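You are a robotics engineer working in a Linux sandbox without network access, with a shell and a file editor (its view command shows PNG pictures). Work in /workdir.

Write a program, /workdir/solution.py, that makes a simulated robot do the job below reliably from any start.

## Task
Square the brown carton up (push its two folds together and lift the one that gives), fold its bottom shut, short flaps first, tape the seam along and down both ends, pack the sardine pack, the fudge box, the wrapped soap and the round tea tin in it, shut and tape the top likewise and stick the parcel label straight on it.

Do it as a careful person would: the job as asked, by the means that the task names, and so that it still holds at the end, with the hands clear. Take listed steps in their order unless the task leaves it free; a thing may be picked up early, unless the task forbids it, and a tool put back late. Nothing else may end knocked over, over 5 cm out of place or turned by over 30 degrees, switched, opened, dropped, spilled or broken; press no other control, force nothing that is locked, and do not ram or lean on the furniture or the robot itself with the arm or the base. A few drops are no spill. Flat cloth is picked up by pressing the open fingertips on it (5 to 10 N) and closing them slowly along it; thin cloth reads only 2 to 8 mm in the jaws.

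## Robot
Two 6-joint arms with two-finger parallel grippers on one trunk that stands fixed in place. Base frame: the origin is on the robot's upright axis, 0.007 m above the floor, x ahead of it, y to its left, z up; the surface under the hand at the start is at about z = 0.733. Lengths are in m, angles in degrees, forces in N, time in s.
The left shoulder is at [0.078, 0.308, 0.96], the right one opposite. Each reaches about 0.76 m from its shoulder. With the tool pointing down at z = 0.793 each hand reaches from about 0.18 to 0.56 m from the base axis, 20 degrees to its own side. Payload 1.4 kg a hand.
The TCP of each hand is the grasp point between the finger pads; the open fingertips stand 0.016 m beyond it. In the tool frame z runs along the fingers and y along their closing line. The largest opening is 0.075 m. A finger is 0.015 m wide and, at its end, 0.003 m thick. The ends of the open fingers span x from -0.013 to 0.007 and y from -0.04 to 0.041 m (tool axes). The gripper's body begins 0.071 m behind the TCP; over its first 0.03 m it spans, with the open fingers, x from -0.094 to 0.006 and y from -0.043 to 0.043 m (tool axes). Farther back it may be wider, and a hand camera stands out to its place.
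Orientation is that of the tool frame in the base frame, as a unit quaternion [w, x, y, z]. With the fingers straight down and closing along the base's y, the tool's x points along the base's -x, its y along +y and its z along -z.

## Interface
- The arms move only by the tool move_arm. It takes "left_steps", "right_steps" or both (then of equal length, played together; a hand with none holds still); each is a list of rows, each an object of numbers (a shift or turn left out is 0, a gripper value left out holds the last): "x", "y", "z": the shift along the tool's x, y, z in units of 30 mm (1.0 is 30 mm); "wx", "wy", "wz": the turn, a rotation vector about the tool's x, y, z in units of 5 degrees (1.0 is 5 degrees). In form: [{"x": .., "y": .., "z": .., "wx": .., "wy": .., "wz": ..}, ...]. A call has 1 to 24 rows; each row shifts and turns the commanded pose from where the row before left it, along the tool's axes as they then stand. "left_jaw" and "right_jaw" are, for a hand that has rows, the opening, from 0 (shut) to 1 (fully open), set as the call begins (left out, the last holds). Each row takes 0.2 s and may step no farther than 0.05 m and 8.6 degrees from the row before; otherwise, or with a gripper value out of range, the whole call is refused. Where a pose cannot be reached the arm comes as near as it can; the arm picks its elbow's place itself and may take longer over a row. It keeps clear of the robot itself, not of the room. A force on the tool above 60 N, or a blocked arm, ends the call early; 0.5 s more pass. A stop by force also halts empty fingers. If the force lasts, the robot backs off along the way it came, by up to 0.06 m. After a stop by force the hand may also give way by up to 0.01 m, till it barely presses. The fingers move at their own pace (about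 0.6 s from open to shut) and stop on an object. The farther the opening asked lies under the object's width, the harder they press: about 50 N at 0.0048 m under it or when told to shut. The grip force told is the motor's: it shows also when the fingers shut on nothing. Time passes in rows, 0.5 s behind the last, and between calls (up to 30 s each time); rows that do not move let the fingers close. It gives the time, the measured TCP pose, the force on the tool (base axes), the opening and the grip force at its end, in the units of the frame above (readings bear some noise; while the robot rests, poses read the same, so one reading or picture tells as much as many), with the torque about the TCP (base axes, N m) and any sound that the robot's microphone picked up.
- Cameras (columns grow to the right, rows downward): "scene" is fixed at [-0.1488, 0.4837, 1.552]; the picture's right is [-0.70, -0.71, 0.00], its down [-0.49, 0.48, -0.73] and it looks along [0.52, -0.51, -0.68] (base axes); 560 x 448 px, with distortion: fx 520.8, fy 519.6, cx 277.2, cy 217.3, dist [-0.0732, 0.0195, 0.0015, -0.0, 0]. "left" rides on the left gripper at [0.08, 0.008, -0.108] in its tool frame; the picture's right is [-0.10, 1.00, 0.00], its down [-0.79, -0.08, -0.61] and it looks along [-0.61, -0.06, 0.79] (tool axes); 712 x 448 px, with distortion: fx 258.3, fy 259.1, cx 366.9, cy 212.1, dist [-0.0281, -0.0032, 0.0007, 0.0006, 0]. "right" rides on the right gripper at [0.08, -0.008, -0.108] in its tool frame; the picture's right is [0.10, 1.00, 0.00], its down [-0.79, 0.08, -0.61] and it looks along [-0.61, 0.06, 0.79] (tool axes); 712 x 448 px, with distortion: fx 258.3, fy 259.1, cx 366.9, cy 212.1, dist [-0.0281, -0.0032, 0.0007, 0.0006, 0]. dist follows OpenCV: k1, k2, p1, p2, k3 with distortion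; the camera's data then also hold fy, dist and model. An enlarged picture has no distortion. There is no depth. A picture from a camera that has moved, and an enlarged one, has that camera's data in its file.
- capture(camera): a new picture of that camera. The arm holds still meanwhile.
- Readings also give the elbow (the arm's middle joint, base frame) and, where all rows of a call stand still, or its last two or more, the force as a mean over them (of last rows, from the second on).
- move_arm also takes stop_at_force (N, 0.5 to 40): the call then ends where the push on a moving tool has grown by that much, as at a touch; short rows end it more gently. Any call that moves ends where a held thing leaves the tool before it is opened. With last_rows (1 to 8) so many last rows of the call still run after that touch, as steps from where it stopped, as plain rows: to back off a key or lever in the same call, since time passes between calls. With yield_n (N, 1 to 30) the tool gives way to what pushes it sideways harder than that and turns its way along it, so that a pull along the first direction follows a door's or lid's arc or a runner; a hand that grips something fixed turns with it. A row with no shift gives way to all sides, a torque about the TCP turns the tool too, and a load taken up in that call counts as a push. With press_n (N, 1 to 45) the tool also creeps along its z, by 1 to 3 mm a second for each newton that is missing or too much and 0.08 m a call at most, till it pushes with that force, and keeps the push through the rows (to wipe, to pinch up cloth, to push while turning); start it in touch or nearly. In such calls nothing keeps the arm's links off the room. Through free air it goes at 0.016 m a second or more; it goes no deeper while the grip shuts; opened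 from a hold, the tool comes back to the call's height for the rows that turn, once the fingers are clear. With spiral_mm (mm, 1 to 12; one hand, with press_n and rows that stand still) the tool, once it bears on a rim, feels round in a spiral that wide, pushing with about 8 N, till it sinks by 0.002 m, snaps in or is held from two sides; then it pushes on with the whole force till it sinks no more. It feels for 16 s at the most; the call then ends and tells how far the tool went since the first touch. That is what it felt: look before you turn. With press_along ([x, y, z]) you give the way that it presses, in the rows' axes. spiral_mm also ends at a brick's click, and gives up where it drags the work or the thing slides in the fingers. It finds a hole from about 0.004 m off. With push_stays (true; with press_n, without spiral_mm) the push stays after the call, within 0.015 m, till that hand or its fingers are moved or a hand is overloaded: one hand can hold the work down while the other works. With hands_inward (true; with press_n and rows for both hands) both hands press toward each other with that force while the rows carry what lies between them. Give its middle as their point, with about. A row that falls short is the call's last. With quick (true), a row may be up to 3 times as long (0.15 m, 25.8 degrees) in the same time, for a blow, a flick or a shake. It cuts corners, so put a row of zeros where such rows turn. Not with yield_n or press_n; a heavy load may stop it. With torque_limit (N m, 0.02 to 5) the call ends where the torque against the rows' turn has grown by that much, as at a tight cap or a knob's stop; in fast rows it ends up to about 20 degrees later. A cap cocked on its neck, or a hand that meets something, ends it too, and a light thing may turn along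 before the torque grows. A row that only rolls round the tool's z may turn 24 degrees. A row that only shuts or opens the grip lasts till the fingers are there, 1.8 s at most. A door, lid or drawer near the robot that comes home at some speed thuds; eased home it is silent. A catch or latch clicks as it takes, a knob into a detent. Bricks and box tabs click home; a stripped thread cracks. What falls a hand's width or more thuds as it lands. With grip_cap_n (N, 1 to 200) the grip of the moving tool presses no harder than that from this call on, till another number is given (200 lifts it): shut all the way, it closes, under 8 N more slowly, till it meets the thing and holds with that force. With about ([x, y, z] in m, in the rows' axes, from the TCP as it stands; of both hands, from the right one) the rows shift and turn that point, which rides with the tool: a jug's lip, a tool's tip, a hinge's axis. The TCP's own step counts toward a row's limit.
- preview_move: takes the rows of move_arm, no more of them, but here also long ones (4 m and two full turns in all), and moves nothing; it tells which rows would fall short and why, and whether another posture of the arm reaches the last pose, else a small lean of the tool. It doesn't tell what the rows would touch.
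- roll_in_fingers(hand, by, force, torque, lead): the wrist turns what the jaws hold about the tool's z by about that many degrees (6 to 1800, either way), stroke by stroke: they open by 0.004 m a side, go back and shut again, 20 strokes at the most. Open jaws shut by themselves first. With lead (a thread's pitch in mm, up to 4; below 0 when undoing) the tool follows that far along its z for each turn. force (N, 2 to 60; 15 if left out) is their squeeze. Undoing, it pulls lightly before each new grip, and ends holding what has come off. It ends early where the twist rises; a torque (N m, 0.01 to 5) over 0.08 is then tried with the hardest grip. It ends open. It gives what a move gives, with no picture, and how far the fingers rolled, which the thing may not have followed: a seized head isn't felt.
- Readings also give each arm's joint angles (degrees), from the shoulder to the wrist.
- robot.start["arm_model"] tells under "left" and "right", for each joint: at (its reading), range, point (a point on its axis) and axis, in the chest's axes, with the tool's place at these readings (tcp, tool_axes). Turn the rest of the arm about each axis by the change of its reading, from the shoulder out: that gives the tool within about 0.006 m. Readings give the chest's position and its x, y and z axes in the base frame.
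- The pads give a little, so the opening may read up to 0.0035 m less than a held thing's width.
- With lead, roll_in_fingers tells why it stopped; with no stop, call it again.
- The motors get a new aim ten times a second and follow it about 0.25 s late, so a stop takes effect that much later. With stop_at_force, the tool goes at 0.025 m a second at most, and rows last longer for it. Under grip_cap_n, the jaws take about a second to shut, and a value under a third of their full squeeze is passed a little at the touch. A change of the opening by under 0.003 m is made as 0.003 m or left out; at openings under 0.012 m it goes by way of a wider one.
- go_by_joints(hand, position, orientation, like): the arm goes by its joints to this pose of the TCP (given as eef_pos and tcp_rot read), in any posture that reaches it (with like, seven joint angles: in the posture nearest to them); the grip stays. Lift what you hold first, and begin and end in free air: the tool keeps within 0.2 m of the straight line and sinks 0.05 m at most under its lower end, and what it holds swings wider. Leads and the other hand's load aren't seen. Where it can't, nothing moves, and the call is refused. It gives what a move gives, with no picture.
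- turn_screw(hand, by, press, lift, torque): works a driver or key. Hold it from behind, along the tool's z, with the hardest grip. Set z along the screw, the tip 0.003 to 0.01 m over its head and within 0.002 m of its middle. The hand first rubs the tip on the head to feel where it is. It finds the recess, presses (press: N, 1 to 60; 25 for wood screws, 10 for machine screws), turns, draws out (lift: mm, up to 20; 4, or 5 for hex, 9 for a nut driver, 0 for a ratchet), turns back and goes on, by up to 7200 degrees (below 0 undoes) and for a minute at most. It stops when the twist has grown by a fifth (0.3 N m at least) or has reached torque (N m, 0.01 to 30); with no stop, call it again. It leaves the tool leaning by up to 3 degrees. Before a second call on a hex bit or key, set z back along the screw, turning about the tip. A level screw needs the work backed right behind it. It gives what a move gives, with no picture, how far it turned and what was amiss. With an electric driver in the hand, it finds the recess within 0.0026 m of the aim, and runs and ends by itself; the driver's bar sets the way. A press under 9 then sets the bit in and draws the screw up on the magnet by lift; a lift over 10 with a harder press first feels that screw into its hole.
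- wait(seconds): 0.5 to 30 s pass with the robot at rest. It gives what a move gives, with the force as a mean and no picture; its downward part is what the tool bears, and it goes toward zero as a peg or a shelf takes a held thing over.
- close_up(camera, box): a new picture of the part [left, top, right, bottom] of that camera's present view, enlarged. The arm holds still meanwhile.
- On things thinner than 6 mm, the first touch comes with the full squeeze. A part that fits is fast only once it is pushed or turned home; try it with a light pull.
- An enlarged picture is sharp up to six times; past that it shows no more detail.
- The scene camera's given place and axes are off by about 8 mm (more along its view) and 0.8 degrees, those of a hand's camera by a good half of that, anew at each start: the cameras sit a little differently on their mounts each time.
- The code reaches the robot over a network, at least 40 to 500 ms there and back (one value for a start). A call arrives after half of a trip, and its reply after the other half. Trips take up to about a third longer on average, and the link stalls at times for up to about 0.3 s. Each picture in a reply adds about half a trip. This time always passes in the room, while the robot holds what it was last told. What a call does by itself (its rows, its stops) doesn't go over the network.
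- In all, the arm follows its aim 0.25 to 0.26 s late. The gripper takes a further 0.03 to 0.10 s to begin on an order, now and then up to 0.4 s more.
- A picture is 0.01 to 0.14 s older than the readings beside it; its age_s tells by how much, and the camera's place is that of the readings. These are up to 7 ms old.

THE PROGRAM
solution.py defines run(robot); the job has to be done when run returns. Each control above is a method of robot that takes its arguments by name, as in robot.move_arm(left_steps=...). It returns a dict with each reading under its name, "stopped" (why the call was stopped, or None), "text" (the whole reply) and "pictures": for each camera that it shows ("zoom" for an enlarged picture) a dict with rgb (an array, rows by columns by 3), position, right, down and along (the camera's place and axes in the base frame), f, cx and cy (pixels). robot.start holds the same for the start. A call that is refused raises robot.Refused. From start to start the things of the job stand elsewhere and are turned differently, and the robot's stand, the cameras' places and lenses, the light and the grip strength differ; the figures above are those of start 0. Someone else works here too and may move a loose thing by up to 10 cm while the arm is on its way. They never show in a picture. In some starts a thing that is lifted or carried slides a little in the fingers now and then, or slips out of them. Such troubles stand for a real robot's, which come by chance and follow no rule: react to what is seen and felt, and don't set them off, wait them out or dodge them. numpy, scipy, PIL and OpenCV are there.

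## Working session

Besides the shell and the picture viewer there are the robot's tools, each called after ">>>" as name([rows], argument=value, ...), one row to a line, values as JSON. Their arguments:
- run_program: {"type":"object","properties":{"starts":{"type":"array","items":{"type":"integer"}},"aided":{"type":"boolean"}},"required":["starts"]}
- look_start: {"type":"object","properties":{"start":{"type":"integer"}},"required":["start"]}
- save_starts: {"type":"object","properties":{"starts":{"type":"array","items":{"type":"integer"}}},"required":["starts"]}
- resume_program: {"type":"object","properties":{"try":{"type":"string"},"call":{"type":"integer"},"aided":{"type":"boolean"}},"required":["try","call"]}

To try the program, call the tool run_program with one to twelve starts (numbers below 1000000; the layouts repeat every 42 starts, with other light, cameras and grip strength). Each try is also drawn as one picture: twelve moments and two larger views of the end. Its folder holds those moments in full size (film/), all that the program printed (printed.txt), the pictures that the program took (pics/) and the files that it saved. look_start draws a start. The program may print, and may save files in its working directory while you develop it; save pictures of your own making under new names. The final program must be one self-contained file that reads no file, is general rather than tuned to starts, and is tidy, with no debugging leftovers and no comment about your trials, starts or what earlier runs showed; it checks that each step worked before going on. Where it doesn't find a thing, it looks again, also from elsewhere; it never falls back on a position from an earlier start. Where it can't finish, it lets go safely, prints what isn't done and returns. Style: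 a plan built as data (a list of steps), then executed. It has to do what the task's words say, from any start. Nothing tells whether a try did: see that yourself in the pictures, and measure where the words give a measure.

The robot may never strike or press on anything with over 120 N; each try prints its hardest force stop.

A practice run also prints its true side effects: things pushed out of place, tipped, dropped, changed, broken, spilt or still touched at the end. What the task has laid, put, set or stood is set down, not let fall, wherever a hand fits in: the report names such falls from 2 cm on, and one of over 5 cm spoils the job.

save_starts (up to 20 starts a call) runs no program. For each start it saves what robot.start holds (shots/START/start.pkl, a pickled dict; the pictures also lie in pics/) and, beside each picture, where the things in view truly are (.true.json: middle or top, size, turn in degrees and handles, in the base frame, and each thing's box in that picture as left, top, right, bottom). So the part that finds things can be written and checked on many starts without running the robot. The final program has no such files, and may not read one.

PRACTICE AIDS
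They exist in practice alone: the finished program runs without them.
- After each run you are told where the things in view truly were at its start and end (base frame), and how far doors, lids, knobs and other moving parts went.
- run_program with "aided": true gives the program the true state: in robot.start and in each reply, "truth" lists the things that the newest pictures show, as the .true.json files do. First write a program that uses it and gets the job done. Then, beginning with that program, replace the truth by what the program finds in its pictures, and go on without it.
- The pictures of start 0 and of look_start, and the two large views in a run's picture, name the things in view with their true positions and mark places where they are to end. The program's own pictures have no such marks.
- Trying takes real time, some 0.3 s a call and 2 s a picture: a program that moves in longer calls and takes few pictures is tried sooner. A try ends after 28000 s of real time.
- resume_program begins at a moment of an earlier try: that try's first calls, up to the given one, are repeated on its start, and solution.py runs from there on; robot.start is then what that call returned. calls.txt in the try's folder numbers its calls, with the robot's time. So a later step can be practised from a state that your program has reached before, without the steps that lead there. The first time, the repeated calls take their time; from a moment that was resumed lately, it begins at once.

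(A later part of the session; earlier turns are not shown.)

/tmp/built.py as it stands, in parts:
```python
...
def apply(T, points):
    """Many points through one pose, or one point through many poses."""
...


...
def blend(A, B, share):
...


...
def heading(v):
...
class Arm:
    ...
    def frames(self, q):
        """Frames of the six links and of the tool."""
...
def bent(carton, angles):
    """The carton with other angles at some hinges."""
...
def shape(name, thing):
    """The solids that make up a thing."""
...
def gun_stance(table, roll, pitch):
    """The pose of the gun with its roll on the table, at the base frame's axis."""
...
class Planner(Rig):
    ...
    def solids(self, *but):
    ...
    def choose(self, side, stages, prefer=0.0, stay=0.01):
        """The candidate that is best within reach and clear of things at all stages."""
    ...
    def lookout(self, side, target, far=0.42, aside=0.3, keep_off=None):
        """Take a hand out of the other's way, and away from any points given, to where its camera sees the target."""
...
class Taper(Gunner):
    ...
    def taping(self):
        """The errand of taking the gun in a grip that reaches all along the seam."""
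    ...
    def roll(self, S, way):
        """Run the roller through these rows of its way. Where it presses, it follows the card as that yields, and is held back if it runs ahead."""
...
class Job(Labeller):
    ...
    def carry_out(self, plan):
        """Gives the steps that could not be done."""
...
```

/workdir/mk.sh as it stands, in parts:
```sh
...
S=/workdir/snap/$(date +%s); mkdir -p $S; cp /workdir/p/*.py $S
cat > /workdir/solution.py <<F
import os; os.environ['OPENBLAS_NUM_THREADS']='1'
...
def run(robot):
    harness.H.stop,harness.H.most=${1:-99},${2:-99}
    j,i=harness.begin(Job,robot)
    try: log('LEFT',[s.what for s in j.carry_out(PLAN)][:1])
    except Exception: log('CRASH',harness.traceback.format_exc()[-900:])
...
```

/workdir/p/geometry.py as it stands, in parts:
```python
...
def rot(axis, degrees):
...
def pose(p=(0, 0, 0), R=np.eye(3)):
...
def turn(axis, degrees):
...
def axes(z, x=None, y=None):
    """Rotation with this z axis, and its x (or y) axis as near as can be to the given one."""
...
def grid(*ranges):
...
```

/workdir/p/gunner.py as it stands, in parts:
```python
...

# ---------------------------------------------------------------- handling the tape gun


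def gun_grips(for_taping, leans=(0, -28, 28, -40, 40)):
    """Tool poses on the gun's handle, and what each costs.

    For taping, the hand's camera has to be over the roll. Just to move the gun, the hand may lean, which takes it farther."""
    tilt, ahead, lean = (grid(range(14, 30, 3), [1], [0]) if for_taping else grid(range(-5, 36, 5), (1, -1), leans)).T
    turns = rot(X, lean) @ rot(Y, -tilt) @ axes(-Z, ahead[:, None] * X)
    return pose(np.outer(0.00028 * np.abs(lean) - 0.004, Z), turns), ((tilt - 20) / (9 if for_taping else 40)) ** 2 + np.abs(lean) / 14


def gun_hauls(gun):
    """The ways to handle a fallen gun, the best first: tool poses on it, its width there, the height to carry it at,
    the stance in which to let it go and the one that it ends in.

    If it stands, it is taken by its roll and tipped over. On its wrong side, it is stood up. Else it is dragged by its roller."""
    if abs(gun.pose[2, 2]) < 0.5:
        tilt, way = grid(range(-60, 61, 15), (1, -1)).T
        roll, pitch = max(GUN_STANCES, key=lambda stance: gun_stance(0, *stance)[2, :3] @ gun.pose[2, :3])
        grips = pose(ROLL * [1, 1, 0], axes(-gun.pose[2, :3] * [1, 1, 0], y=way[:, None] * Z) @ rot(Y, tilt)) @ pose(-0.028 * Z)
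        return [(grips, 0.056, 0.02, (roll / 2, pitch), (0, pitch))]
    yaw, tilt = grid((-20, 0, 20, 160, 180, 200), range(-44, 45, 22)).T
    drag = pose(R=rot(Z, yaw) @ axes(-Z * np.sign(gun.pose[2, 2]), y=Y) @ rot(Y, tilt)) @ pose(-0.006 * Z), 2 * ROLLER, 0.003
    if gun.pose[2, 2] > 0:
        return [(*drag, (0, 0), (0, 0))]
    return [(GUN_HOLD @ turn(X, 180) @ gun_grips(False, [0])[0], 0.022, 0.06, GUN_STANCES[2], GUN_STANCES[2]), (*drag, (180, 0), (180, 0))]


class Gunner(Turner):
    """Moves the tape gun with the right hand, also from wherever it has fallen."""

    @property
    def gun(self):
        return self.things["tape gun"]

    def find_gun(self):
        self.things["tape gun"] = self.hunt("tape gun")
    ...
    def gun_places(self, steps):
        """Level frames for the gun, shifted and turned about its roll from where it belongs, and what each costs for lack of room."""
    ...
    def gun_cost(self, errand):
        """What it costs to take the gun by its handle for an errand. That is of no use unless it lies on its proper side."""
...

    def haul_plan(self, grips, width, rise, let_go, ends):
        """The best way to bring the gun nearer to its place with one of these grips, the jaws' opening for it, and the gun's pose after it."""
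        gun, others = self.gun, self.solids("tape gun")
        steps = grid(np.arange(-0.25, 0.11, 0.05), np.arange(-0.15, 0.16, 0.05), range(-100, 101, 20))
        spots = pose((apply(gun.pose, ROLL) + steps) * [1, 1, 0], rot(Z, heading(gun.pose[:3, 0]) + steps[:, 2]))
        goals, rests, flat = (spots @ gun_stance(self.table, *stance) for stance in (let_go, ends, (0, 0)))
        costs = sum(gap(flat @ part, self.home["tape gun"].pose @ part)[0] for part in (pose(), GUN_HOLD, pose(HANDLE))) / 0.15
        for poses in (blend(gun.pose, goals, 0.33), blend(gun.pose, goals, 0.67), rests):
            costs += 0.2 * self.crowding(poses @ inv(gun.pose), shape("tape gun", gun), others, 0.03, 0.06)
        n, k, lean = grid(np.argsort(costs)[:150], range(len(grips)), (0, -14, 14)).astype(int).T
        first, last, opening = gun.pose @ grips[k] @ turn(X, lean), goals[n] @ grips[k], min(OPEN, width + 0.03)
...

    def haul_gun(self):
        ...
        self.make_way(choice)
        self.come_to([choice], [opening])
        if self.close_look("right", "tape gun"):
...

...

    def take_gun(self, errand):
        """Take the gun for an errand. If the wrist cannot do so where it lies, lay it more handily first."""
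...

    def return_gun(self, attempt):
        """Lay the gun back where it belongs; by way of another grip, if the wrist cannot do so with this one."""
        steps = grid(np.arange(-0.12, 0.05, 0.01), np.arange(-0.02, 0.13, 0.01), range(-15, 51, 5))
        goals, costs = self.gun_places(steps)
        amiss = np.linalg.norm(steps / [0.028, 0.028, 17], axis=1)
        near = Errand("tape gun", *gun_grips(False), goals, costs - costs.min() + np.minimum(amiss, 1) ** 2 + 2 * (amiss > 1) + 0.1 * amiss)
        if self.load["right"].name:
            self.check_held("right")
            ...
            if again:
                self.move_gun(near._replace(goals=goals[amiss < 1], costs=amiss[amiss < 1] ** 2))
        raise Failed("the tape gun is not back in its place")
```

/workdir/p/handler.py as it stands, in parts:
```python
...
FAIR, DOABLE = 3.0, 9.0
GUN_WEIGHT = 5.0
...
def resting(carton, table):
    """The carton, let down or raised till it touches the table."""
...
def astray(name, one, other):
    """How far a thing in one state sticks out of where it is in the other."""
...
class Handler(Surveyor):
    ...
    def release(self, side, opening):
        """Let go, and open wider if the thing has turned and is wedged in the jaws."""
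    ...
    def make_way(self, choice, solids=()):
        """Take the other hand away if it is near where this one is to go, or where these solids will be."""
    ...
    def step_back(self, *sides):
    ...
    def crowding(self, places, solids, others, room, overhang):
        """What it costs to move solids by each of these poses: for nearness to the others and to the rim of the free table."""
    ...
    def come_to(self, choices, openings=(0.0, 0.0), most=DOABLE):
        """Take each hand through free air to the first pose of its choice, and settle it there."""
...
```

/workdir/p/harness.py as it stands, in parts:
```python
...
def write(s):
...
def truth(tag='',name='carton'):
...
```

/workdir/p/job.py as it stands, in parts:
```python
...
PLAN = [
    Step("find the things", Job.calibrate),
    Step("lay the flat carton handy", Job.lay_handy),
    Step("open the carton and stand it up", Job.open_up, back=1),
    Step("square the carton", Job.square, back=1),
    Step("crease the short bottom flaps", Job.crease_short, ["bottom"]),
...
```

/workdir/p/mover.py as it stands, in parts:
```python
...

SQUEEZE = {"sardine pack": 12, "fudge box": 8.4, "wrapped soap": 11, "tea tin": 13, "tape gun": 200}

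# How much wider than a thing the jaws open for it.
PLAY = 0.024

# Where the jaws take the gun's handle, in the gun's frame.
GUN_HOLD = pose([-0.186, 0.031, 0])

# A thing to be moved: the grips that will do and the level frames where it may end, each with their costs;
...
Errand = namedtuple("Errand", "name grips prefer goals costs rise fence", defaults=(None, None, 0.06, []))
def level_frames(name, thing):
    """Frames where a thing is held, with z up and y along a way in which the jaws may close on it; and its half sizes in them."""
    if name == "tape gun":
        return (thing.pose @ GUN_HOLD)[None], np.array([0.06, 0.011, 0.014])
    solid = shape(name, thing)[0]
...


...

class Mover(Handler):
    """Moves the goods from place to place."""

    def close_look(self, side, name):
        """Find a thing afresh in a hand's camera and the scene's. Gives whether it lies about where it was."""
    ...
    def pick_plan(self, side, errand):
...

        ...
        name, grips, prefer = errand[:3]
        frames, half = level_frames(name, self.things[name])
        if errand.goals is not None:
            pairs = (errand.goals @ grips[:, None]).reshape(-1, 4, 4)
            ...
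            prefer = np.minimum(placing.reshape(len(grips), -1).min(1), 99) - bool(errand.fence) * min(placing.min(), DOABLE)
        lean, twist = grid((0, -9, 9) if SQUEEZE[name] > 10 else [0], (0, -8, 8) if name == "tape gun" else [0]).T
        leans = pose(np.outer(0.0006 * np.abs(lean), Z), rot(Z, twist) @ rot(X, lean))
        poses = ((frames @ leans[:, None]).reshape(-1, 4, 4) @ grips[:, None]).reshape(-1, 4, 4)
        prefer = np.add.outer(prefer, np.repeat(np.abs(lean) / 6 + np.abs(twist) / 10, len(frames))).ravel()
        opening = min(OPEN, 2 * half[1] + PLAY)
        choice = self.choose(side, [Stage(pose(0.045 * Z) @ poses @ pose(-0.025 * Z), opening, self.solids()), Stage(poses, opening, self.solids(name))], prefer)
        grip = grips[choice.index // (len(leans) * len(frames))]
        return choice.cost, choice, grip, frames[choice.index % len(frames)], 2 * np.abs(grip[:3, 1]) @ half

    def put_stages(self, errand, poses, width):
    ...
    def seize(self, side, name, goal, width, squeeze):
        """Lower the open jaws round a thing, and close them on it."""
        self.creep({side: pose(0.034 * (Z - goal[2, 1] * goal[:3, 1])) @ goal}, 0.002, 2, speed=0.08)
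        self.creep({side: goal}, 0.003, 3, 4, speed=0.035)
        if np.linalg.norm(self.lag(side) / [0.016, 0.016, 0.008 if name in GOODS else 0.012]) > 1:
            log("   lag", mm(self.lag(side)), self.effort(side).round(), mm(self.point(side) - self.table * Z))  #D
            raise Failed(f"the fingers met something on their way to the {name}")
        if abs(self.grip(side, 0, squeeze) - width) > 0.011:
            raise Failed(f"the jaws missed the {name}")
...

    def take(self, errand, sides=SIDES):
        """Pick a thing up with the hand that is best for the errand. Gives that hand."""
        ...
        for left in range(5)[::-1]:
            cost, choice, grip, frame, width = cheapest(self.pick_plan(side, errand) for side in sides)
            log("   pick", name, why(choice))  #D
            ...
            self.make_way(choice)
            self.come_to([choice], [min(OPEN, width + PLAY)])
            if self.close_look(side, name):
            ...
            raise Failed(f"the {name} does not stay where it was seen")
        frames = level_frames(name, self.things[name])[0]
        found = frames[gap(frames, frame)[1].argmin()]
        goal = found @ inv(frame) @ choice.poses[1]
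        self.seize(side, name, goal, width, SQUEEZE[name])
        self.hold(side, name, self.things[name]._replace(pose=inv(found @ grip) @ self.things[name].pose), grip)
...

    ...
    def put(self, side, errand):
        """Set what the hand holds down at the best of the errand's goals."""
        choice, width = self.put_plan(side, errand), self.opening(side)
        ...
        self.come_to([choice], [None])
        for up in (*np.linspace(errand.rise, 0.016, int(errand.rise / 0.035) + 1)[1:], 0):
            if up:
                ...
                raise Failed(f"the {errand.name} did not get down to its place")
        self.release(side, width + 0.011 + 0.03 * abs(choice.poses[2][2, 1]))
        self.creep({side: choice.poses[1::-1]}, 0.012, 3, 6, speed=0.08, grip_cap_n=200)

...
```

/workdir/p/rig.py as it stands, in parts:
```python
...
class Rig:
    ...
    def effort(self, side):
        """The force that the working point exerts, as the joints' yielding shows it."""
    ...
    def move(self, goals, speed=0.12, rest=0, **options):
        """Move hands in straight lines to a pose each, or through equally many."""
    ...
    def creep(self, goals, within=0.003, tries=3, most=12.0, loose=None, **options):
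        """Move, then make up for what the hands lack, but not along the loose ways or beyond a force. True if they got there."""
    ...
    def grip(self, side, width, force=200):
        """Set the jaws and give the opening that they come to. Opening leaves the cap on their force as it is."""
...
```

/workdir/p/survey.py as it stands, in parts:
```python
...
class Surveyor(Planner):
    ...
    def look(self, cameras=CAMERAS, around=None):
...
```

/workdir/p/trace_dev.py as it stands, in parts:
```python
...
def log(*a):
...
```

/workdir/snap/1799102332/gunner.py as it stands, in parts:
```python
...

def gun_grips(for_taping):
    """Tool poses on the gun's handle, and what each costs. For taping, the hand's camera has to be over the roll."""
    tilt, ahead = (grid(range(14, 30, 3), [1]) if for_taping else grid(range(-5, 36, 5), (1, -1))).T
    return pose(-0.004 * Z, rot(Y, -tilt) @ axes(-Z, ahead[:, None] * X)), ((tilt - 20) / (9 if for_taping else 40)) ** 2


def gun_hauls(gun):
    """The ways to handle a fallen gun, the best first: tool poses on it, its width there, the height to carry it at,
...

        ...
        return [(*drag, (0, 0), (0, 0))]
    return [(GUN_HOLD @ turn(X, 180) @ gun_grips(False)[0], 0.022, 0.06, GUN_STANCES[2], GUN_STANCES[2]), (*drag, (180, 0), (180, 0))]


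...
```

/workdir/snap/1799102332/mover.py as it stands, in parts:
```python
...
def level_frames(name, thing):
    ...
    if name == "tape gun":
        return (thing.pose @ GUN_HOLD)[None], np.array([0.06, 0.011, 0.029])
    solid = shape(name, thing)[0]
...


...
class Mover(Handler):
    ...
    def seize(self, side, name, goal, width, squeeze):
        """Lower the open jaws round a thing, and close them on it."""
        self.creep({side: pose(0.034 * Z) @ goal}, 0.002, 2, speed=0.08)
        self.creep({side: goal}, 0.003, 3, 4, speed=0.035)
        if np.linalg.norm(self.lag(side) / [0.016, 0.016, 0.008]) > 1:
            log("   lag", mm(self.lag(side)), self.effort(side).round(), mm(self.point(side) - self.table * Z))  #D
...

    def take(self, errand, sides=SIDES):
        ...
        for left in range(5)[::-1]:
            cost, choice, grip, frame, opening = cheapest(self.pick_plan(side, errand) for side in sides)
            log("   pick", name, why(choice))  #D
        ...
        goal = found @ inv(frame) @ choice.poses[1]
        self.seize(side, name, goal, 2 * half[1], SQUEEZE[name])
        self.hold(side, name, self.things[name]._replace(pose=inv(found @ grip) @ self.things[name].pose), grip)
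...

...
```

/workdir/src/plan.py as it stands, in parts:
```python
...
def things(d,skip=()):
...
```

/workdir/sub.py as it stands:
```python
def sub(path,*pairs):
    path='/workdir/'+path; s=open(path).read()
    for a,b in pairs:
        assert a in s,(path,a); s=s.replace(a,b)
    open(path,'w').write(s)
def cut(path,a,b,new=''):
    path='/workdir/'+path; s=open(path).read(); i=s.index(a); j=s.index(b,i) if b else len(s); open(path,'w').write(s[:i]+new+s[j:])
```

```bash
cd /workdir && S=$(ls -d snap/* | tail -2 | head -1); diff $S/gunner.py p/gunner.py | wc -l; diff $S/mover.py p/mover.py | grep -c '^<'; cat > e1.py <<'E'
from sub import *
cut('p/gunner.py','def gun_grips(','def gun_hauls','''def gun_grips(for_taping):
    """Tool poses on the gun's handle, and what each costs. For taping, the hand's camera has to be over the roll."""
    tilt, ahead = (grid(range(14, 30, 3), [1]) if for_taping else grid(range(-5, 36, 5), (1, -1))).T
    return pose(-0.004 * Z, rot(Y, -tilt) @ axes(-Z, ahead[:, None] * X)), ((tilt - 20) / (9 if for_taping else 40)) ** 2


''')
sub('p/gunner.py',("gun_grips(False, [0])[0]","gun_grips(False)[0]"),
('''        steps = grid(np.arange(-0.12, 0.05, 0.01), np.arange(-0.02, 0.13, 0.01), range(-15, 51, 5))
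        goals, costs = self.gun_places(steps)
        amiss = np.linalg.norm(steps / [0.028, 0.028, 17], axis=1)
        near = Errand("tape gun", *gun_grips(False), goals, costs - costs.min() + np.minimum(amiss, 1) ** 2 + 2 * (amiss > 1) + 0.1 * amiss)
''','''        steps = grid(np.arange(-0.12, 0.05, 0.01), np.arange(-0.02, 0.13, 0.01), range(-15, 51, 5), GUN_LEANS)
        amiss = np.linalg.norm(steps[:, :3] / [0.028, 0.028, 17], axis=1)
        steps, amiss = (v[(amiss < 1) | (steps[:, 3] == 0)] for v in (steps, amiss))
        goals, costs = self.gun_places(steps[:, :3])
        leans, strain = leaning(steps[:, 3])
        goals, costs = goals @ leans, costs - costs.min() + strain + np.minimum(amiss, 1) ** 2 + 2 * (amiss > 1) + 0.1 * amiss
        near = Errand("tape gun", *gun_grips(False), goals, costs)
'''),("costs=amiss[amiss < 1] ** 2","costs=(amiss ** 2 + 0.3 * strain)[amiss < 1]"))
sub('p/mover.py',('''# How much wider than a thing the jaws open for it.
PLAY = 0.024

# Where the jaws take the gun's handle, in the gun's frame.
GUN_HOLD = pose([-0.186, 0.031, 0])
''','''# Where the jaws take the gun's handle, in the gun's frame; and how the hand may lean to the side there, to reach farther.
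GUN_HOLD, GUN_LEANS = pose([-0.186, 0.031, 0]), (0, -9, 9, -20, 20, -30, 30, -40, 40)
'''),
('''class Mover(Handler):''','''def leaning(lean):
    """Moves of a level frame for a hand that leans to the side, and what each costs."""
    cost = np.sqrt(np.abs(lean) / 3)
    return pose(np.outer(0.003 * cost, Z), rot(X, lean)), cost


class Mover(Handler):'''),
('''        lean, twist = grid((0, -9, 9) if SQUEEZE[name] > 10 else [0], (0, -8, 8) if name == "tape gun" else [0]).T
        leans = pose(np.outer(0.0006 * np.abs(lean), Z), rot(Z, twist) @ rot(X, lean))
        poses = ((frames @ leans[:, None]).reshape(-1, 4, 4) @ grips[:, None]).reshape(-1, 4, 4)
        prefer = np.add.outer(prefer, np.repeat(np.abs(lean) / 6 + np.abs(twist) / 10, len(frames))).ravel()
        opening = min(OPEN, 2 * half[1] + PLAY)
''','''        lean, twist = (grid(GUN_LEANS, (0, -8, 8)) if name == "tape gun" else grid((0, -9, 9) if SQUEEZE[name] > 10 else [0], [0])).T
        leans, strain = leaning(lean)
        poses = ((frames @ (turn(Z, twist) @ leans)[:, None]).reshape(-1, 4, 4) @ grips[:, None]).reshape(-1, 4, 4)
        prefer = np.add.outer(prefer, np.repeat(strain + np.abs(twist) / 10, len(frames))).ravel()
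        opening = min(OPEN, 2 * half[1] + 0.024)
'''),
('''        grip = grips[choice.index // (len(leans) * len(frames))]
        return choice.cost, choice, grip, frames[choice.index % len(frames)], 2 * np.abs(grip[:3, 1]) @ half
''','''        return choice.cost, choice, grips[choice.index // (len(leans) * len(frames))], frames[choice.index % len(frames)], opening + 0.03 * aslant(choice.poses[1])
'''),
("cost, choice, grip, frame, width = cheapest","cost, choice, grip, frame, opening = cheapest"),
("[min(OPEN, width + PLAY)]","[opening]"),
("        frames = level_frames(name, self.things[name])[0]\n        found =","        frames, half = level_frames(name, self.things[name])\n        found ="),
("self.seize(side, name, goal, width, SQUEEZE[name])","self.seize(side, name, goal, 2 * half[1], SQUEEZE[name])"),
("0.03 * abs(choice.poses[2][2, 1])","0.07 * aslant(choice.poses[2])"),
("- width) > 0.011:","- width) > 0.011 + 0.015 * aslant(goal):"),
('''class Mover(Handler):''','''def aslant(tool):
    """How steeply the jaws' closing line slopes, if by more than a little."""
    return max(0, abs(tool[2, 1]) - 0.18)


class Mover(Handler):'''),
('''        """Set what the hand holds down at the best of the errand's goals."""''','''        """Set what the hand holds down at the best of the errand's goals. A hand that leans loosens its grip, so that the thing settles flat."""'''),
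('''        for up in (*np.linspace(errand.rise, 0.016''','''        if aslant(choice.poses[2]):
            self.move({side: pose((0.06 * aslant(choice.poses[2])) * Z) @ choice.poses[2]}, GENTLY)
            self.grip(side, 0, 8)
        for up in (*np.linspace(errand.rise, 0.016'''),
("for up in (*np.linspace(errand.rise, 0.016, int(errand.rise / 0.035) + 1)[1:], 0):","for up in [0] if aslant(choice.poses[2]) else (*np.linspace(errand.rise, 0.016, int(errand.rise / 0.035) + 1)[1:], 0):"),
("np.array([0.06, 0.011, 0.014])","np.array([0.06, 0.011, 0.029])"))
E
PYTHONPATH=. python3 e1.py; grep -n "def turn" -A4 p/geometry.py; grep -n "def pose" -A8 p/geometry.py
cat > x1.py <<'E'
s=open('/workdir/solution.py').read()
s=s[:s.index('    try: log')]+'''    try:
        if not i: j.carry_out(PLAN)
        j.things['carton'],c=resting(bent(j.carton,{h:90 for h in HINGES})._replace(pose=pose([.41,-.2,0],rot(Z,128))),j.table),j.carton
        e=j.taping(); j.things['carton']=c
        j.take_gun(e); j.look(); harness.truth('taken','tape gun')
        j.return_gun(0); j.look(); harness.truth('back','tape gun'); j.step_back()
    except Exception: log('CRASH',harness.traceback.format_exc()[-300:])
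'''
open('/workdir/solution.py','w').write(s)
E
./mk.sh 1 9; python3 x1.py
```

```text
17
12
47:def turn(axis, degrees):
48-    return pose(R=rot(axis, degrees))
49-
50-
51-def inv(T):
41:def pose(p=(0, 0, 0), R=np.eye(3)):
42-    T = np.zeros(np.broadcast_shapes(np.shape(p)[:-1], np.shape(R)[:-2]) + (4, 4))
43-    T[..., :3, 3], T[..., :3, :3], T[..., 3, 3] = p, R, 1
44-    return T
45-
46-
47-def turn(axis, degrees):
48-    return pose(R=rot(axis, degrees))
49-
```

>>> resume_program(try="121_start25", call=46, aided=true)

```text
start 25: the program ran to its end; ended at 95 s after 13 calls; force stops 0; side effects: none; picture: runs/122_start25/film.png
truly, at the start (base frame, m): brown carton middle [0.534, -0.347, 0.737], turned -94.0 degrees; sardine pack middle [0.37, 0.06, 0.75], turned 55.0 degrees; brown carton inside top [0.489, -0.344, 0.824], turned -94.0 degrees; fudge box middle [0.4, -0.096, 0.755], turned 102.0 degrees; wrapped soap middle [0.509, 0.004, 0.749], turned 175.0 degrees; round tea tin middle [0.513, -0.162, 0.754], turned -92.0 degrees; parcel label middle [0.621, -0.076, 0.81], turned -113.0 degrees; brown carton left bottom flap middle [0.446, -0.306, 0.744], turned to 0.0 degrees (shut 90.0, open 0.0); brown carton front bottom flap middle [0.44, -0.34, 0.737], turned to 0.0 degrees (shut 90.0, open 0.0); brown carton left wall middle [0.536, -0.312, 0.744], turned to 2.0 degrees (shut 90.0, open 0.0); brown carton back bottom flap middle [0.428, -0.51, 0.747], turned to 0.0 degrees (shut 90.0, open 0.0); brown carton right bottom flap middle [0.43, -0.545, 0.74], turned to -0.0 degrees (shut 90.0, open 0.0); brown carton back wall middle [0.522, -0.516, 0.747], turned to 178.0 degrees (shut 90.0, open 0.0); brown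 carton left top flap middle [0.626, -0.318, 0.744], turned to 0.0 degrees (shut 90.0, open 0.0); brown carton front top flap middle [0.627, -0.353, 0.737], turned to 0.0 degrees (shut 90.0, open 0.0); brown carton right wall middle [0.519, -0.552, 0.74], turned to 2.0 degrees (shut 90.0, open 0.0)
truly, at the end (base frame, m): brown carton middle [0.534, -0.347, 0.737], turned -94.0 degrees; sardine pack middle [0.37, 0.06, 0.75], turned 55.0 degrees; brown carton inside top [0.489, -0.344, 0.824], turned -94.0 degrees; fudge box middle [0.4, -0.096, 0.755], turned 102.0 degrees; wrapped soap middle [0.509, 0.004, 0.749], turned 175.0 degrees; round tea tin middle [0.513, -0.162, 0.754], turned -92.0 degrees; parcel label middle [0.621, -0.076, 0.81], turned -113.0 degrees; blue tape gun middle [0.396, -0.786, 0.764], turned 5.0 degrees; brown carton right bottom flap middle [0.43, -0.545, 0.74], turned to -0.0 degrees (shut 90.0, open 0.0); brown carton back bottom flap middle [0.428, -0.51, 0.747], turned to 0.0 degrees (shut 90.0, open 0.0); brown carton right wall middle [0.519, -0.552, 0.74], turned to 2.0 degrees (shut 90.0, open 0.0); brown carton back wall middle [0.522, -0.516, 0.747], turned to 178.0 degrees (shut 90.0, open 0.0); brown carton right top flap middle [0.609, -0.558, 0.74], turned to -0.0 degrees (shut 90.0, open 0.0); brown carton back top flap middle [0.615, -0.523, 0.747], turned to 0.0 degrees (shut 90.0, open 0.0); letter scale middle [0.72, -0.898, 0.75], turned -108.0 degrees; brown carton front bottom flap middle [0.44, -0.34, 0.737], turned to 0.0 degrees (shut 90.0, open 0.0)
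truly, parts that move: brown carton left bottom flap turns from 90 (shut) to 0 (open) degrees: 0 at the start, 0 to 0 on the way, 0 at the end; brown carton front bottom flap turns from 90 (shut) to 0 (open) degrees: 0 at the start, 0 to 0 on the way, 0 at the end; brown carton left wall turns from 90 (shut) to 0 (open) degrees: 2 at the start, 2 to 2 on the way, 2 at the end; brown carton back bottom flap turns from 90 (shut) to 0 (open) degrees: 0 at the start, 0 to 0 on the way, 0 at the end; brown carton right bottom flap turns from 90 (shut) to 0 (open) degrees: -0 at the start, -0 to -0 on the way, -0 at the end; brown carton back wall turns from 90 (shut) to 0 (open) degrees: 178 at the start, 178 to 178 on the way, 178 at the end; brown carton left top flap turns from 90 (shut) to 0 (open) degrees: 0 at the start, 0 to 0 on the way, 0 at the end; brown carton front top flap turns from 90 (shut) to 0 (open) degrees: 0 at the start, 0 to 0 on the way, 0 at the end
```

```bash
cd /workdir && cat runs/122_start25/log.txt | cut -c1-190
```

```text
46 begin 00:01:51 (/workdir/runs/121_start25/ck0046.pkl 0.9)
46    pick tape gun ((right 4.58 margin 17 lack [0 0] q [-70 61 -27 18 23 86]))
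50   seen tape gun 0.63/0.63 102 [561 -806 29] 23 ERR [-1 5 4] 0.3 []
54    gripped tape gun 38 22 53.8
55    lifted 38 52.7
58    held tape gun 0.213 169 [1 0 3] [0 1 -0] (ERR [4 3 5] roller [6 -2 -10])
58    put tape gun ((r 0.9)) [349 -741 769]
59   call move_arm stopped in row 8 (right hand): the held thing left the tool; the commanded pose is now the measured one ()
59 CRASH ^^^^^^^^^^^^^^^^^^^^^^^^^^^^^^^^^^^^^^^^^^^^^^^^^^^^^^^^^^^^^^^^^^^^^^^^^^^^^^^^^^^^^^^^
  File "/workdir/snap/1799107251/rig.py", line 159, in play
    raise Failed(reply["stopped"])
rig.Failed: stopped in row 8 (right hand): the held thing left the tool; the commanded pose is now the measured one
```

```bash
cd /workdir && S=$(ls -d snap/* | tail -3 | head -1); grep -c "lean=\|leans=\|aslant\|PLAY" $S/mover.py $S/gunner.py; grep -n "SQUEEZE =" $S/mover.py; cp $S/mover.py $S/gunner.py p/; cat > e1.py <<'E'
from sub import *
s=open('/workdir/p/mover.py').read()
import re
s=re.sub(r'SQUEEZE = .*','SQUEEZE = {"sardine pack": 12, "fudge box": 8.4, "wrapped soap": 11, "tea tin": 13, "tape gun": 200}',s)
s=re.sub(r'if SQUEEZE\[name\] > [\d.]+','if SQUEEZE[name] > 10',s)
open('/workdir/p/mover.py','w').write(s)
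sub('p/mover.py',("        self.creep({side: pose(0.034 * Z) @ goal}, 0.002, 2, speed=0.08)","        self.creep({side: pose(0.034 * (Z - goal[2, 1] * goal[:3, 1])) @ goal}, 0.002, 2, speed=0.08)"),
("[0.016, 0.016, 0.008]) > 1","[0.016, 0.016, 0.008 if name in GOODS else 0.012]) > 1"))
cut('p/gunner.py','def gun_hauls','class Gunner','''def gun_hauls(gun):
    """The ways to handle a gun whose handle the upright hand cannot use, the best first.

    If it stands, it is taken by its roll and tipped over. On its wrong side, it is stood up. Else it is dragged: by its handle,
    with a hand that leans to reach farther and grips so lightly that the gun stays flat, or by its roller."""
    if abs(gun.pose[2, 2]) < 0.5:
        tilt, way = grid(range(-60, 61, 15), (1, -1)).T
        roll, pitch = max(GUN_STANCES, key=lambda stance: gun_stance(0, *stance)[2, :3] @ gun.pose[2, :3])
        grips = pose(ROLL * [1, 1, 0], axes(-gun.pose[2, :3] * [1, 1, 0], y=way[:, None] * Z) @ rot(Y, tilt)) @ pose(-0.028 * Z)
        return [Haul(grips, 0.056, 200, 0.02, (roll / 2, pitch), (0, pitch))]
    yaw, tilt = grid((-20, 0, 20, 160, 180, 200), range(-44, 45, 22)).T
    by_roller = pose(R=rot(Z, yaw) @ axes(-Z * np.sign(gun.pose[2, 2]), y=Y) @ rot(Y, tilt)) @ pose(-0.006 * Z), 2 * ROLLER, 200, 0.003
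    handle = gun_grips(False)[0]
    if gun.pose[2, 2] < 0:
        return [Haul(GUN_HOLD @ turn(X, 180) @ handle, 0.022, 200, 0.06, *[GUN_STANCES[2]] * 2), Haul(*by_roller, *[GUN_STANCES[1]] * 2)]
    leaning = np.concatenate([GUN_HOLD @ pose(0.008 * Z, rot(X, lean)) @ handle[:12] for lean in (-26, 26)])
    return [Haul(leaning, 0.03, 14, 0), Haul(*by_roller)]


''')
cut('p/gunner.py','    def haul_plan','    def take_gun','''    def haul_plan(self, haul, target):
        """The best way to bring the gun nearer to the target with this haul, the jaws' opening for it, and the gun's pose after it."""
        gun, others = self.gun, self.solids("tape gun")
        (here, there), pace = (np.r_[apply(P, ROLL)[:2], heading(P[:3, 0])] for P in (gun.pose, target)), np.array([0.05, 0.05, 20])
        steps = there + pace * (np.round((here - there) / pace) + grid(range(-5, 3), range(-3, 4), range(-5, 6)))
        goals, rests, flat = (pose(steps * [1, 1, 0], rot(Z, steps[:, 2])) @ gun_stance(self.table, *stance) for stance in (haul.let_go, haul.ends, (0, 0)))
        costs = sum(gap(flat @ part, target @ part)[0] for part in (pose(), GUN_HOLD, pose(HANDLE))) / 0.15
        for poses in (blend(gun.pose, goals, 0.33), blend(gun.pose, goals, 0.67), rests):
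            costs += 0.2 * self.crowding(poses @ inv(gun.pose), shape("tape gun", gun), others, 0.03, 0.06)
        n, k, lean = grid(np.argsort(costs)[:150], range(len(haul.grips)), (0, -14, 14)).astype(int).T
        first, opening = gun.pose @ haul.grips[k] @ turn(X, lean), min(OPEN, haul.width + 0.03)
        last = goals[n] @ haul.grips[k] @ turn(X, lean * (haul.squeeze < 50))
        carried = [first, *(pose(haul.rise * Z) @ blend(first, last, part) for part in (0, 0.5, 1)), last, last @ pose(-0.07 * Z)]
        stages = [Stage(pose(0.05 * Z) @ first @ pose(-0.025 * Z), opening, self.solids())] + [Stage(poses, opening, others) for poses in carried]
        choice = self.choose("right", stages, np.sqrt(3 * (costs[n] - costs.min())) + np.abs(lean) / 14 + 1 + first[:, 2, 2])
        return choice, opening, rests[n[choice.index]]

    def haul_gun(self, target):
        """Bring the gun one step nearer to lying at the target."""
        gun = self.gun
        for haul in gun_hauls(gun):
            choice, opening, rest = self.haul_plan(haul, target)
            log("   haul", haul.width, haul.let_go, why(choice), mm(apply(rest, ROLL)), heading(rest[:3, 0]), mm(apply(target, ROLL)), choice.poses[1][2, 1])  #D
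            if choice.cost < 1.5 * FAIR:
                break
        self.make_way(choice)
        self.come_to([choice], [opening])
        if self.close_look("right", "tape gun"):
            self.seize("right", "tape gun", self.gun.pose @ inv(gun.pose) @ choice.poses[1], haul.width, haul.squeeze)
            self.load["right"] = Load(weight=GUN_WEIGHT * (haul.rise > 0.01), middle=apply(inv(choice.poses[1]) @ gun.pose, GUN_MIDDLE))
            self.move({"right": choice.poses[2:5]}, 0.07 if haul.rise else 0.04)
            self.creep({"right": choice.poses[5]}, 0.004, 1 if haul.rise else 3, 6, speed=GENTLY)
            log("   hauled", mm(self.opening("right")), mm(self.lag("right")), self.effort("right").round())  #D
            self.release("right", opening)
            self.things["tape gun"] = Thing(rest)
            self.move({"right": choice.poses[6]}, GENTLY, grip_cap_n=200)
            self.lookout("right", apply(rest, GUN_MIDDLE), 0.4, -1)
            self.close_look("right", "tape gun")

    def move_gun(self, errand):
        """Lay the gun at one of the errand's goals. Haul it while it lies so that its handle is of no use."""
        target = errand.goals[errand.costs.argmin()] @ inv(GUN_HOLD)
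        for _ in range(5):
            if self.gun_cost(errand) < 2 * FAIR:
                break
            self.haul_gun(target)
            if astray("tape gun", self.gun, Thing(target)) < 0.035 and self.gun.pose[2, 2] > 0.5:
                return
        self.put(self.take(errand, ["right"]), errand)
        self.close_look("right", "tape gun")

''')
sub('p/gunner.py',('''handling the tape gun

''','''handling the tape gun

# A way to move the gun: tool poses on it, its width there, the squeeze, the height to carry it at,
# the stance in which to let it go and the one that it ends in.
Haul = namedtuple("Haul", "grips width squeeze rise let_go ends", defaults=[GUN_STANCES[0]] * 2)

'''))
E
PYTHONPATH=. python3 e1.py; ./mk.sh 1 9; python3 x1.py
```

```text
snap/1799102332/mover.py:0
snap/1799102332/gunner.py:0
5:SQUEEZE = {"sardine pack": 13, "fudge box": 6, "wrapped soap": 11, "tea tin": 13, "tape gun": 200}
```

>>> resume_program(try="121_start25", call=46, aided=true)

```text
start 25: the program ran to its end; ended at 307 s after 165 calls; force stops 0; side effects: none; picture: runs/123_start25/film.png
truly, at the start (base frame, m): brown carton middle [0.534, -0.347, 0.737], turned -94.0 degrees; sardine pack middle [0.37, 0.06, 0.75], turned 55.0 degrees; brown carton inside top [0.489, -0.344, 0.824], turned -94.0 degrees; fudge box middle [0.4, -0.096, 0.755], turned 102.0 degrees; wrapped soap middle [0.509, 0.004, 0.749], turned 175.0 degrees; round tea tin middle [0.513, -0.162, 0.754], turned -92.0 degrees; parcel label middle [0.621, -0.076, 0.81], turned -113.0 degrees; brown carton left bottom flap middle [0.446, -0.306, 0.744], turned to 0.0 degrees (shut 90.0, open 0.0); brown carton front bottom flap middle [0.44, -0.34, 0.737], turned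 to 0.0 degrees (shut 90.0, open 0.0); brown carton left wall middle [0.536, -0.312, 0.744], turned to 2.0 degrees (shut 90.0, open 0.0); brown carton back bottom flap middle [0.428, -0.51, 0.747], turned to 0.0 degrees (shut 90.0, open 0.0); brown carton right bottom flap middle [0.43, -0.545, 0.74], turned to -0.0 degrees (shut 90.0, open 0.0); brown carton back wall middle [0.522, -0.516, 0.747], turned to 178.0 degrees (shut 90.0, open 0.0); brown carton left top flap middle [0.626, -0.318, 0.744], turned to 0.0 degrees (shut 90.0, open 0.0); brown carton front top flap middle [0.627, -0.353, 0.737], turned to 0.0 degrees (shut 90.0, open 0.0); brown carton right wall middle [0.519, -0.552, 0.74], turned to 2.0 degrees (shut 90.0, open 0.0)
truly, at the end (base frame, m): brown carton middle [0.534, -0.347, 0.737], turned -94.0 degrees; sardine pack middle [0.37, 0.06, 0.75], turned 55.0 degrees; brown carton inside top [0.489, -0.344, 0.824], turned -94.0 degrees; fudge box middle [0.4, -0.096, 0.755], turned 102.0 degrees; wrapped soap middle [0.509, 0.004, 0.749], turned 175.0 degrees; round tea tin middle [0.513, -0.162, 0.754], turned -92.0 degrees; parcel label middle [0.621, -0.076, 0.81], turned -113.0 degrees; brown carton back bottom flap middle [0.428, -0.51, 0.747], turned to 0.0 degrees (shut 90.0, open 0.0); brown carton right bottom flap middle [0.43, -0.545, 0.74], turned to -0.0 degrees (shut 90.0, open 0.0); brown carton back wall middle [0.522, -0.516, 0.747], turned to 178.0 degrees (shut 90.0, open 0.0); brown carton right wall middle [0.519, -0.552, 0.74], turned to 2.0 degrees (shut 90.0, open 0.0); brown carton front bottom flap middle [0.44, -0.34, 0.737], turned to 0.0 degrees (shut 90.0, open 0.0); brown carton left bottom flap middle [0.446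, -0.306, 0.744], turned to 0.0 degrees (shut 90.0, open 0.0); label feeder middle [0.645, -0.086, 0.773], turned -113.0 degrees; brown carton back top flap middle [0.615, -0.523, 0.747], turned to 0.0 degrees (shut 90.0, open 0.0); brown carton right top flap middle [0.609, -0.558, 0.74], turned to -0.0 degrees (shut 90.0, open 0.0)
truly, parts that move: brown carton left bottom flap turns from 90 (shut) to 0 (open) degrees: 0 at the start, 0 to 0 on the way, 0 at the end; brown carton front bottom flap turns from 90 (shut) to 0 (open) degrees: 0 at the start, 0 to 0 on the way, 0 at the end; brown carton left wall turns from 90 (shut) to 0 (open) degrees: 2 at the start, 2 to 2 on the way, 2 at the end; brown carton back bottom flap turns from 90 (shut) to 0 (open) degrees: 0 at the start, 0 to 0 on the way, 0 at the end; brown carton right bottom flap turns from 90 (shut) to 0 (open) degrees: -0 at the start, -0 to -0 on the way, -0 at the end; brown carton back wall turns from 90 (shut) to 0 (open) degrees: 178 at the start, 178 to 178 on the way, 178 at the end; brown carton left top flap turns from 90 (shut) to 0 (open) degrees: 0 at the start, 0 to 0 on the way, 0 at the end; brown carton front top flap turns from 90 (shut) to 0 (open) degrees: 0 at the start, 0 to 0 on the way, 0 at the end
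```

```bash
cd /workdir && cat runs/123_start25/log.txt | cut -c1-190
```

```text
46 begin 00:02:51 (/workdir/runs/121_start25/ck0046.pkl 0.9)
46    haul 0.03 (0 0) ((r 1.3)) [439 -715 770] 14.5 [439 -715 771] -0.642
51   seen tape gun 0.70/0.70 106 [565 -804 29] 24 ERR [3 7 4] 1.4 []
57    gripped tape gun 21 30 10.3
58   call move_arm stopped in row 5 (right hand): the held thing left the tool; the commanded pose is now the measured one ()
61    hauled 0 [2 -2 3] [-0 0 0]
67   seen tape gun 0.78/0.78 155 [582 -861 30] 11 ERR [4 4 5] 2.3 []
67    haul 0.03 (0 0) ((r 1.3)) [439 -715 770] 14.5 [439 -715 771] -0.63
71   seen tape gun 0.58/0.58 108 [578 -863 30] 10 ERR [0 2 5] 0.8 []
77    gripped tape gun 39 30 11.5
80    hauled 38 [1 2 -2] [0 1 -1]
86   seen tape gun 0.75/0.75 204 [563 -775 29] 8 ERR [1 3 4] 0.7 []
86    pick tape gun ((r 1.5))
91   seen tape gun 0.70/0.70 151 [561 -778 29] 6 ERR [-0 0 4] -0.5 []
95    gripped tape gun 22 22 54.2
96    lifted 22 53.4
99    held tape gun 0.562 202 [-2 1 3] [0 5 0] (ERR [3 2 6] roller [4 3 6])
99    put tape gun ((r 0.8)) [349 -741 769]
103      down 16 [1 -1 2] [-1 0 -0]
104      down 0 [2 2 0] [-0 0 -3]
109   seen tape gun 0.77/0.77 134 [539 -722 29] 15 ERR [2 4 4] 0.6 []
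109    pick tape gun ((r 0))
113   seen tape gun 0.74/0.74 156 [538 -722 29] 15 ERR [1 4 4] 0.6 []
119    gripped tape gun 22 22 53.6
120    lifted 22 54.3
123    held tape gun 0.577 219 [0 0 1] [1 2 0] (ERR [3 0 6] roller [3 1 6])
126     taken TRUE tape gun [538 -723 94] 14 tilt 2
129    held tape gun 0.583 216 [-0 -0 1] [1 1 0] (ERR [3 1 6] roller [3 1 7])
129    put tape gun ((right 3.81 margin 11 lack [0 0 0] q [-67 66 -43 61 22 104])) [366 -764 769]
133      down 16 [1 -1 3] [-0 0 -1]
134      down 0 [-0 -0 1] [-1 1 -4]
139   seen tape gun 0.76/0.76 127 [556 -763 30] 10 ERR [2 2 5] -0.1 []
139    gun is off by 72 14.6
139    haul 0.03 (0 0) ((r 1.3)) [439 -795 770] 24.5 [439 -795 771] -0.641
145   seen tape gun 0.70/0.70 114 [557 -760 30] 11 ERR [3 4 5] 0.9 []
151    gripped tape gun 35 30 13.5
152   call move_arm stopped in row 12 (right hand): the held thing left the tool; the commanded pose is now the measured one ()
156      strain right:(115 16) 1
156    hauled 0 [-6 10 -21] [-1 0 -6]
162   seen tape gun 0.56/0.56 174 [583 -807 29] 29 ERR [3 -11 4] -6.8 []
162    haul 0.03 (0 0) ((r 1.6)) [439 -795 770] 24.5 [439 -795 771] -0.636
166   seen tape gun 0.67/0.67 111 [579 -791 30] 37 ERR [-1 5 5] 1.3 []
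166    haul 0.03 (0 0) ((r 2.1)) [439 -795 770] 24.5 [439 -795 771] -0.642
170   seen tape gun 0.69/0.69 107 [581 -788 30] 37 ERR [1 7 5] 1.1 []
176    gripped tape gun 36 30 8.7
180      strain right:(109 18) 1
180    hauled 32 [-8 10 -14] [-4 7 -2]
186   seen tape gun 0.79/0.79 180 [593 -831 29] 23 ERR [2 7 4] 1.9 []
186    haul 0.03 (0 0) ((r 1.8)) [439 -795 770] 24.5 [439 -795 771] -0.63
190   seen tape gun 0.58/0.58 108 [592 -834 29] 22 ERR [1 4 5] 0.9 []
196    gripped tape gun 38 30 16
199    hauled 38 [-3 1 -2] [-1 1 0]
205   seen tape gun 0.76/0.76 173 [579 -821 29] 18 ERR [3 5 4] 1.4 []
205    gun is off by 20 6.12
208     back TRUE tape gun [576 -826 25] 17 tilt 0
```

```bash
cd /workdir && cat > e1.py <<'E'
from sub import *
sub('p/gunner.py',("pose(0.008 * Z, rot(X, lean)) @ handle[:12] for lean in (-26, 26)","pose(0.002 * Z, rot(X, lean)) @ handle[:14] for lean in (-18, 18)"),("Haul(leaning, 0.03, 14, 0)","Haul(leaning, 0.028, 16, 0)"))
E
PYTHONPATH=. python3 e1.py; ./mk.sh 1 9; python3 x1.py
```

```text
(no output)
```

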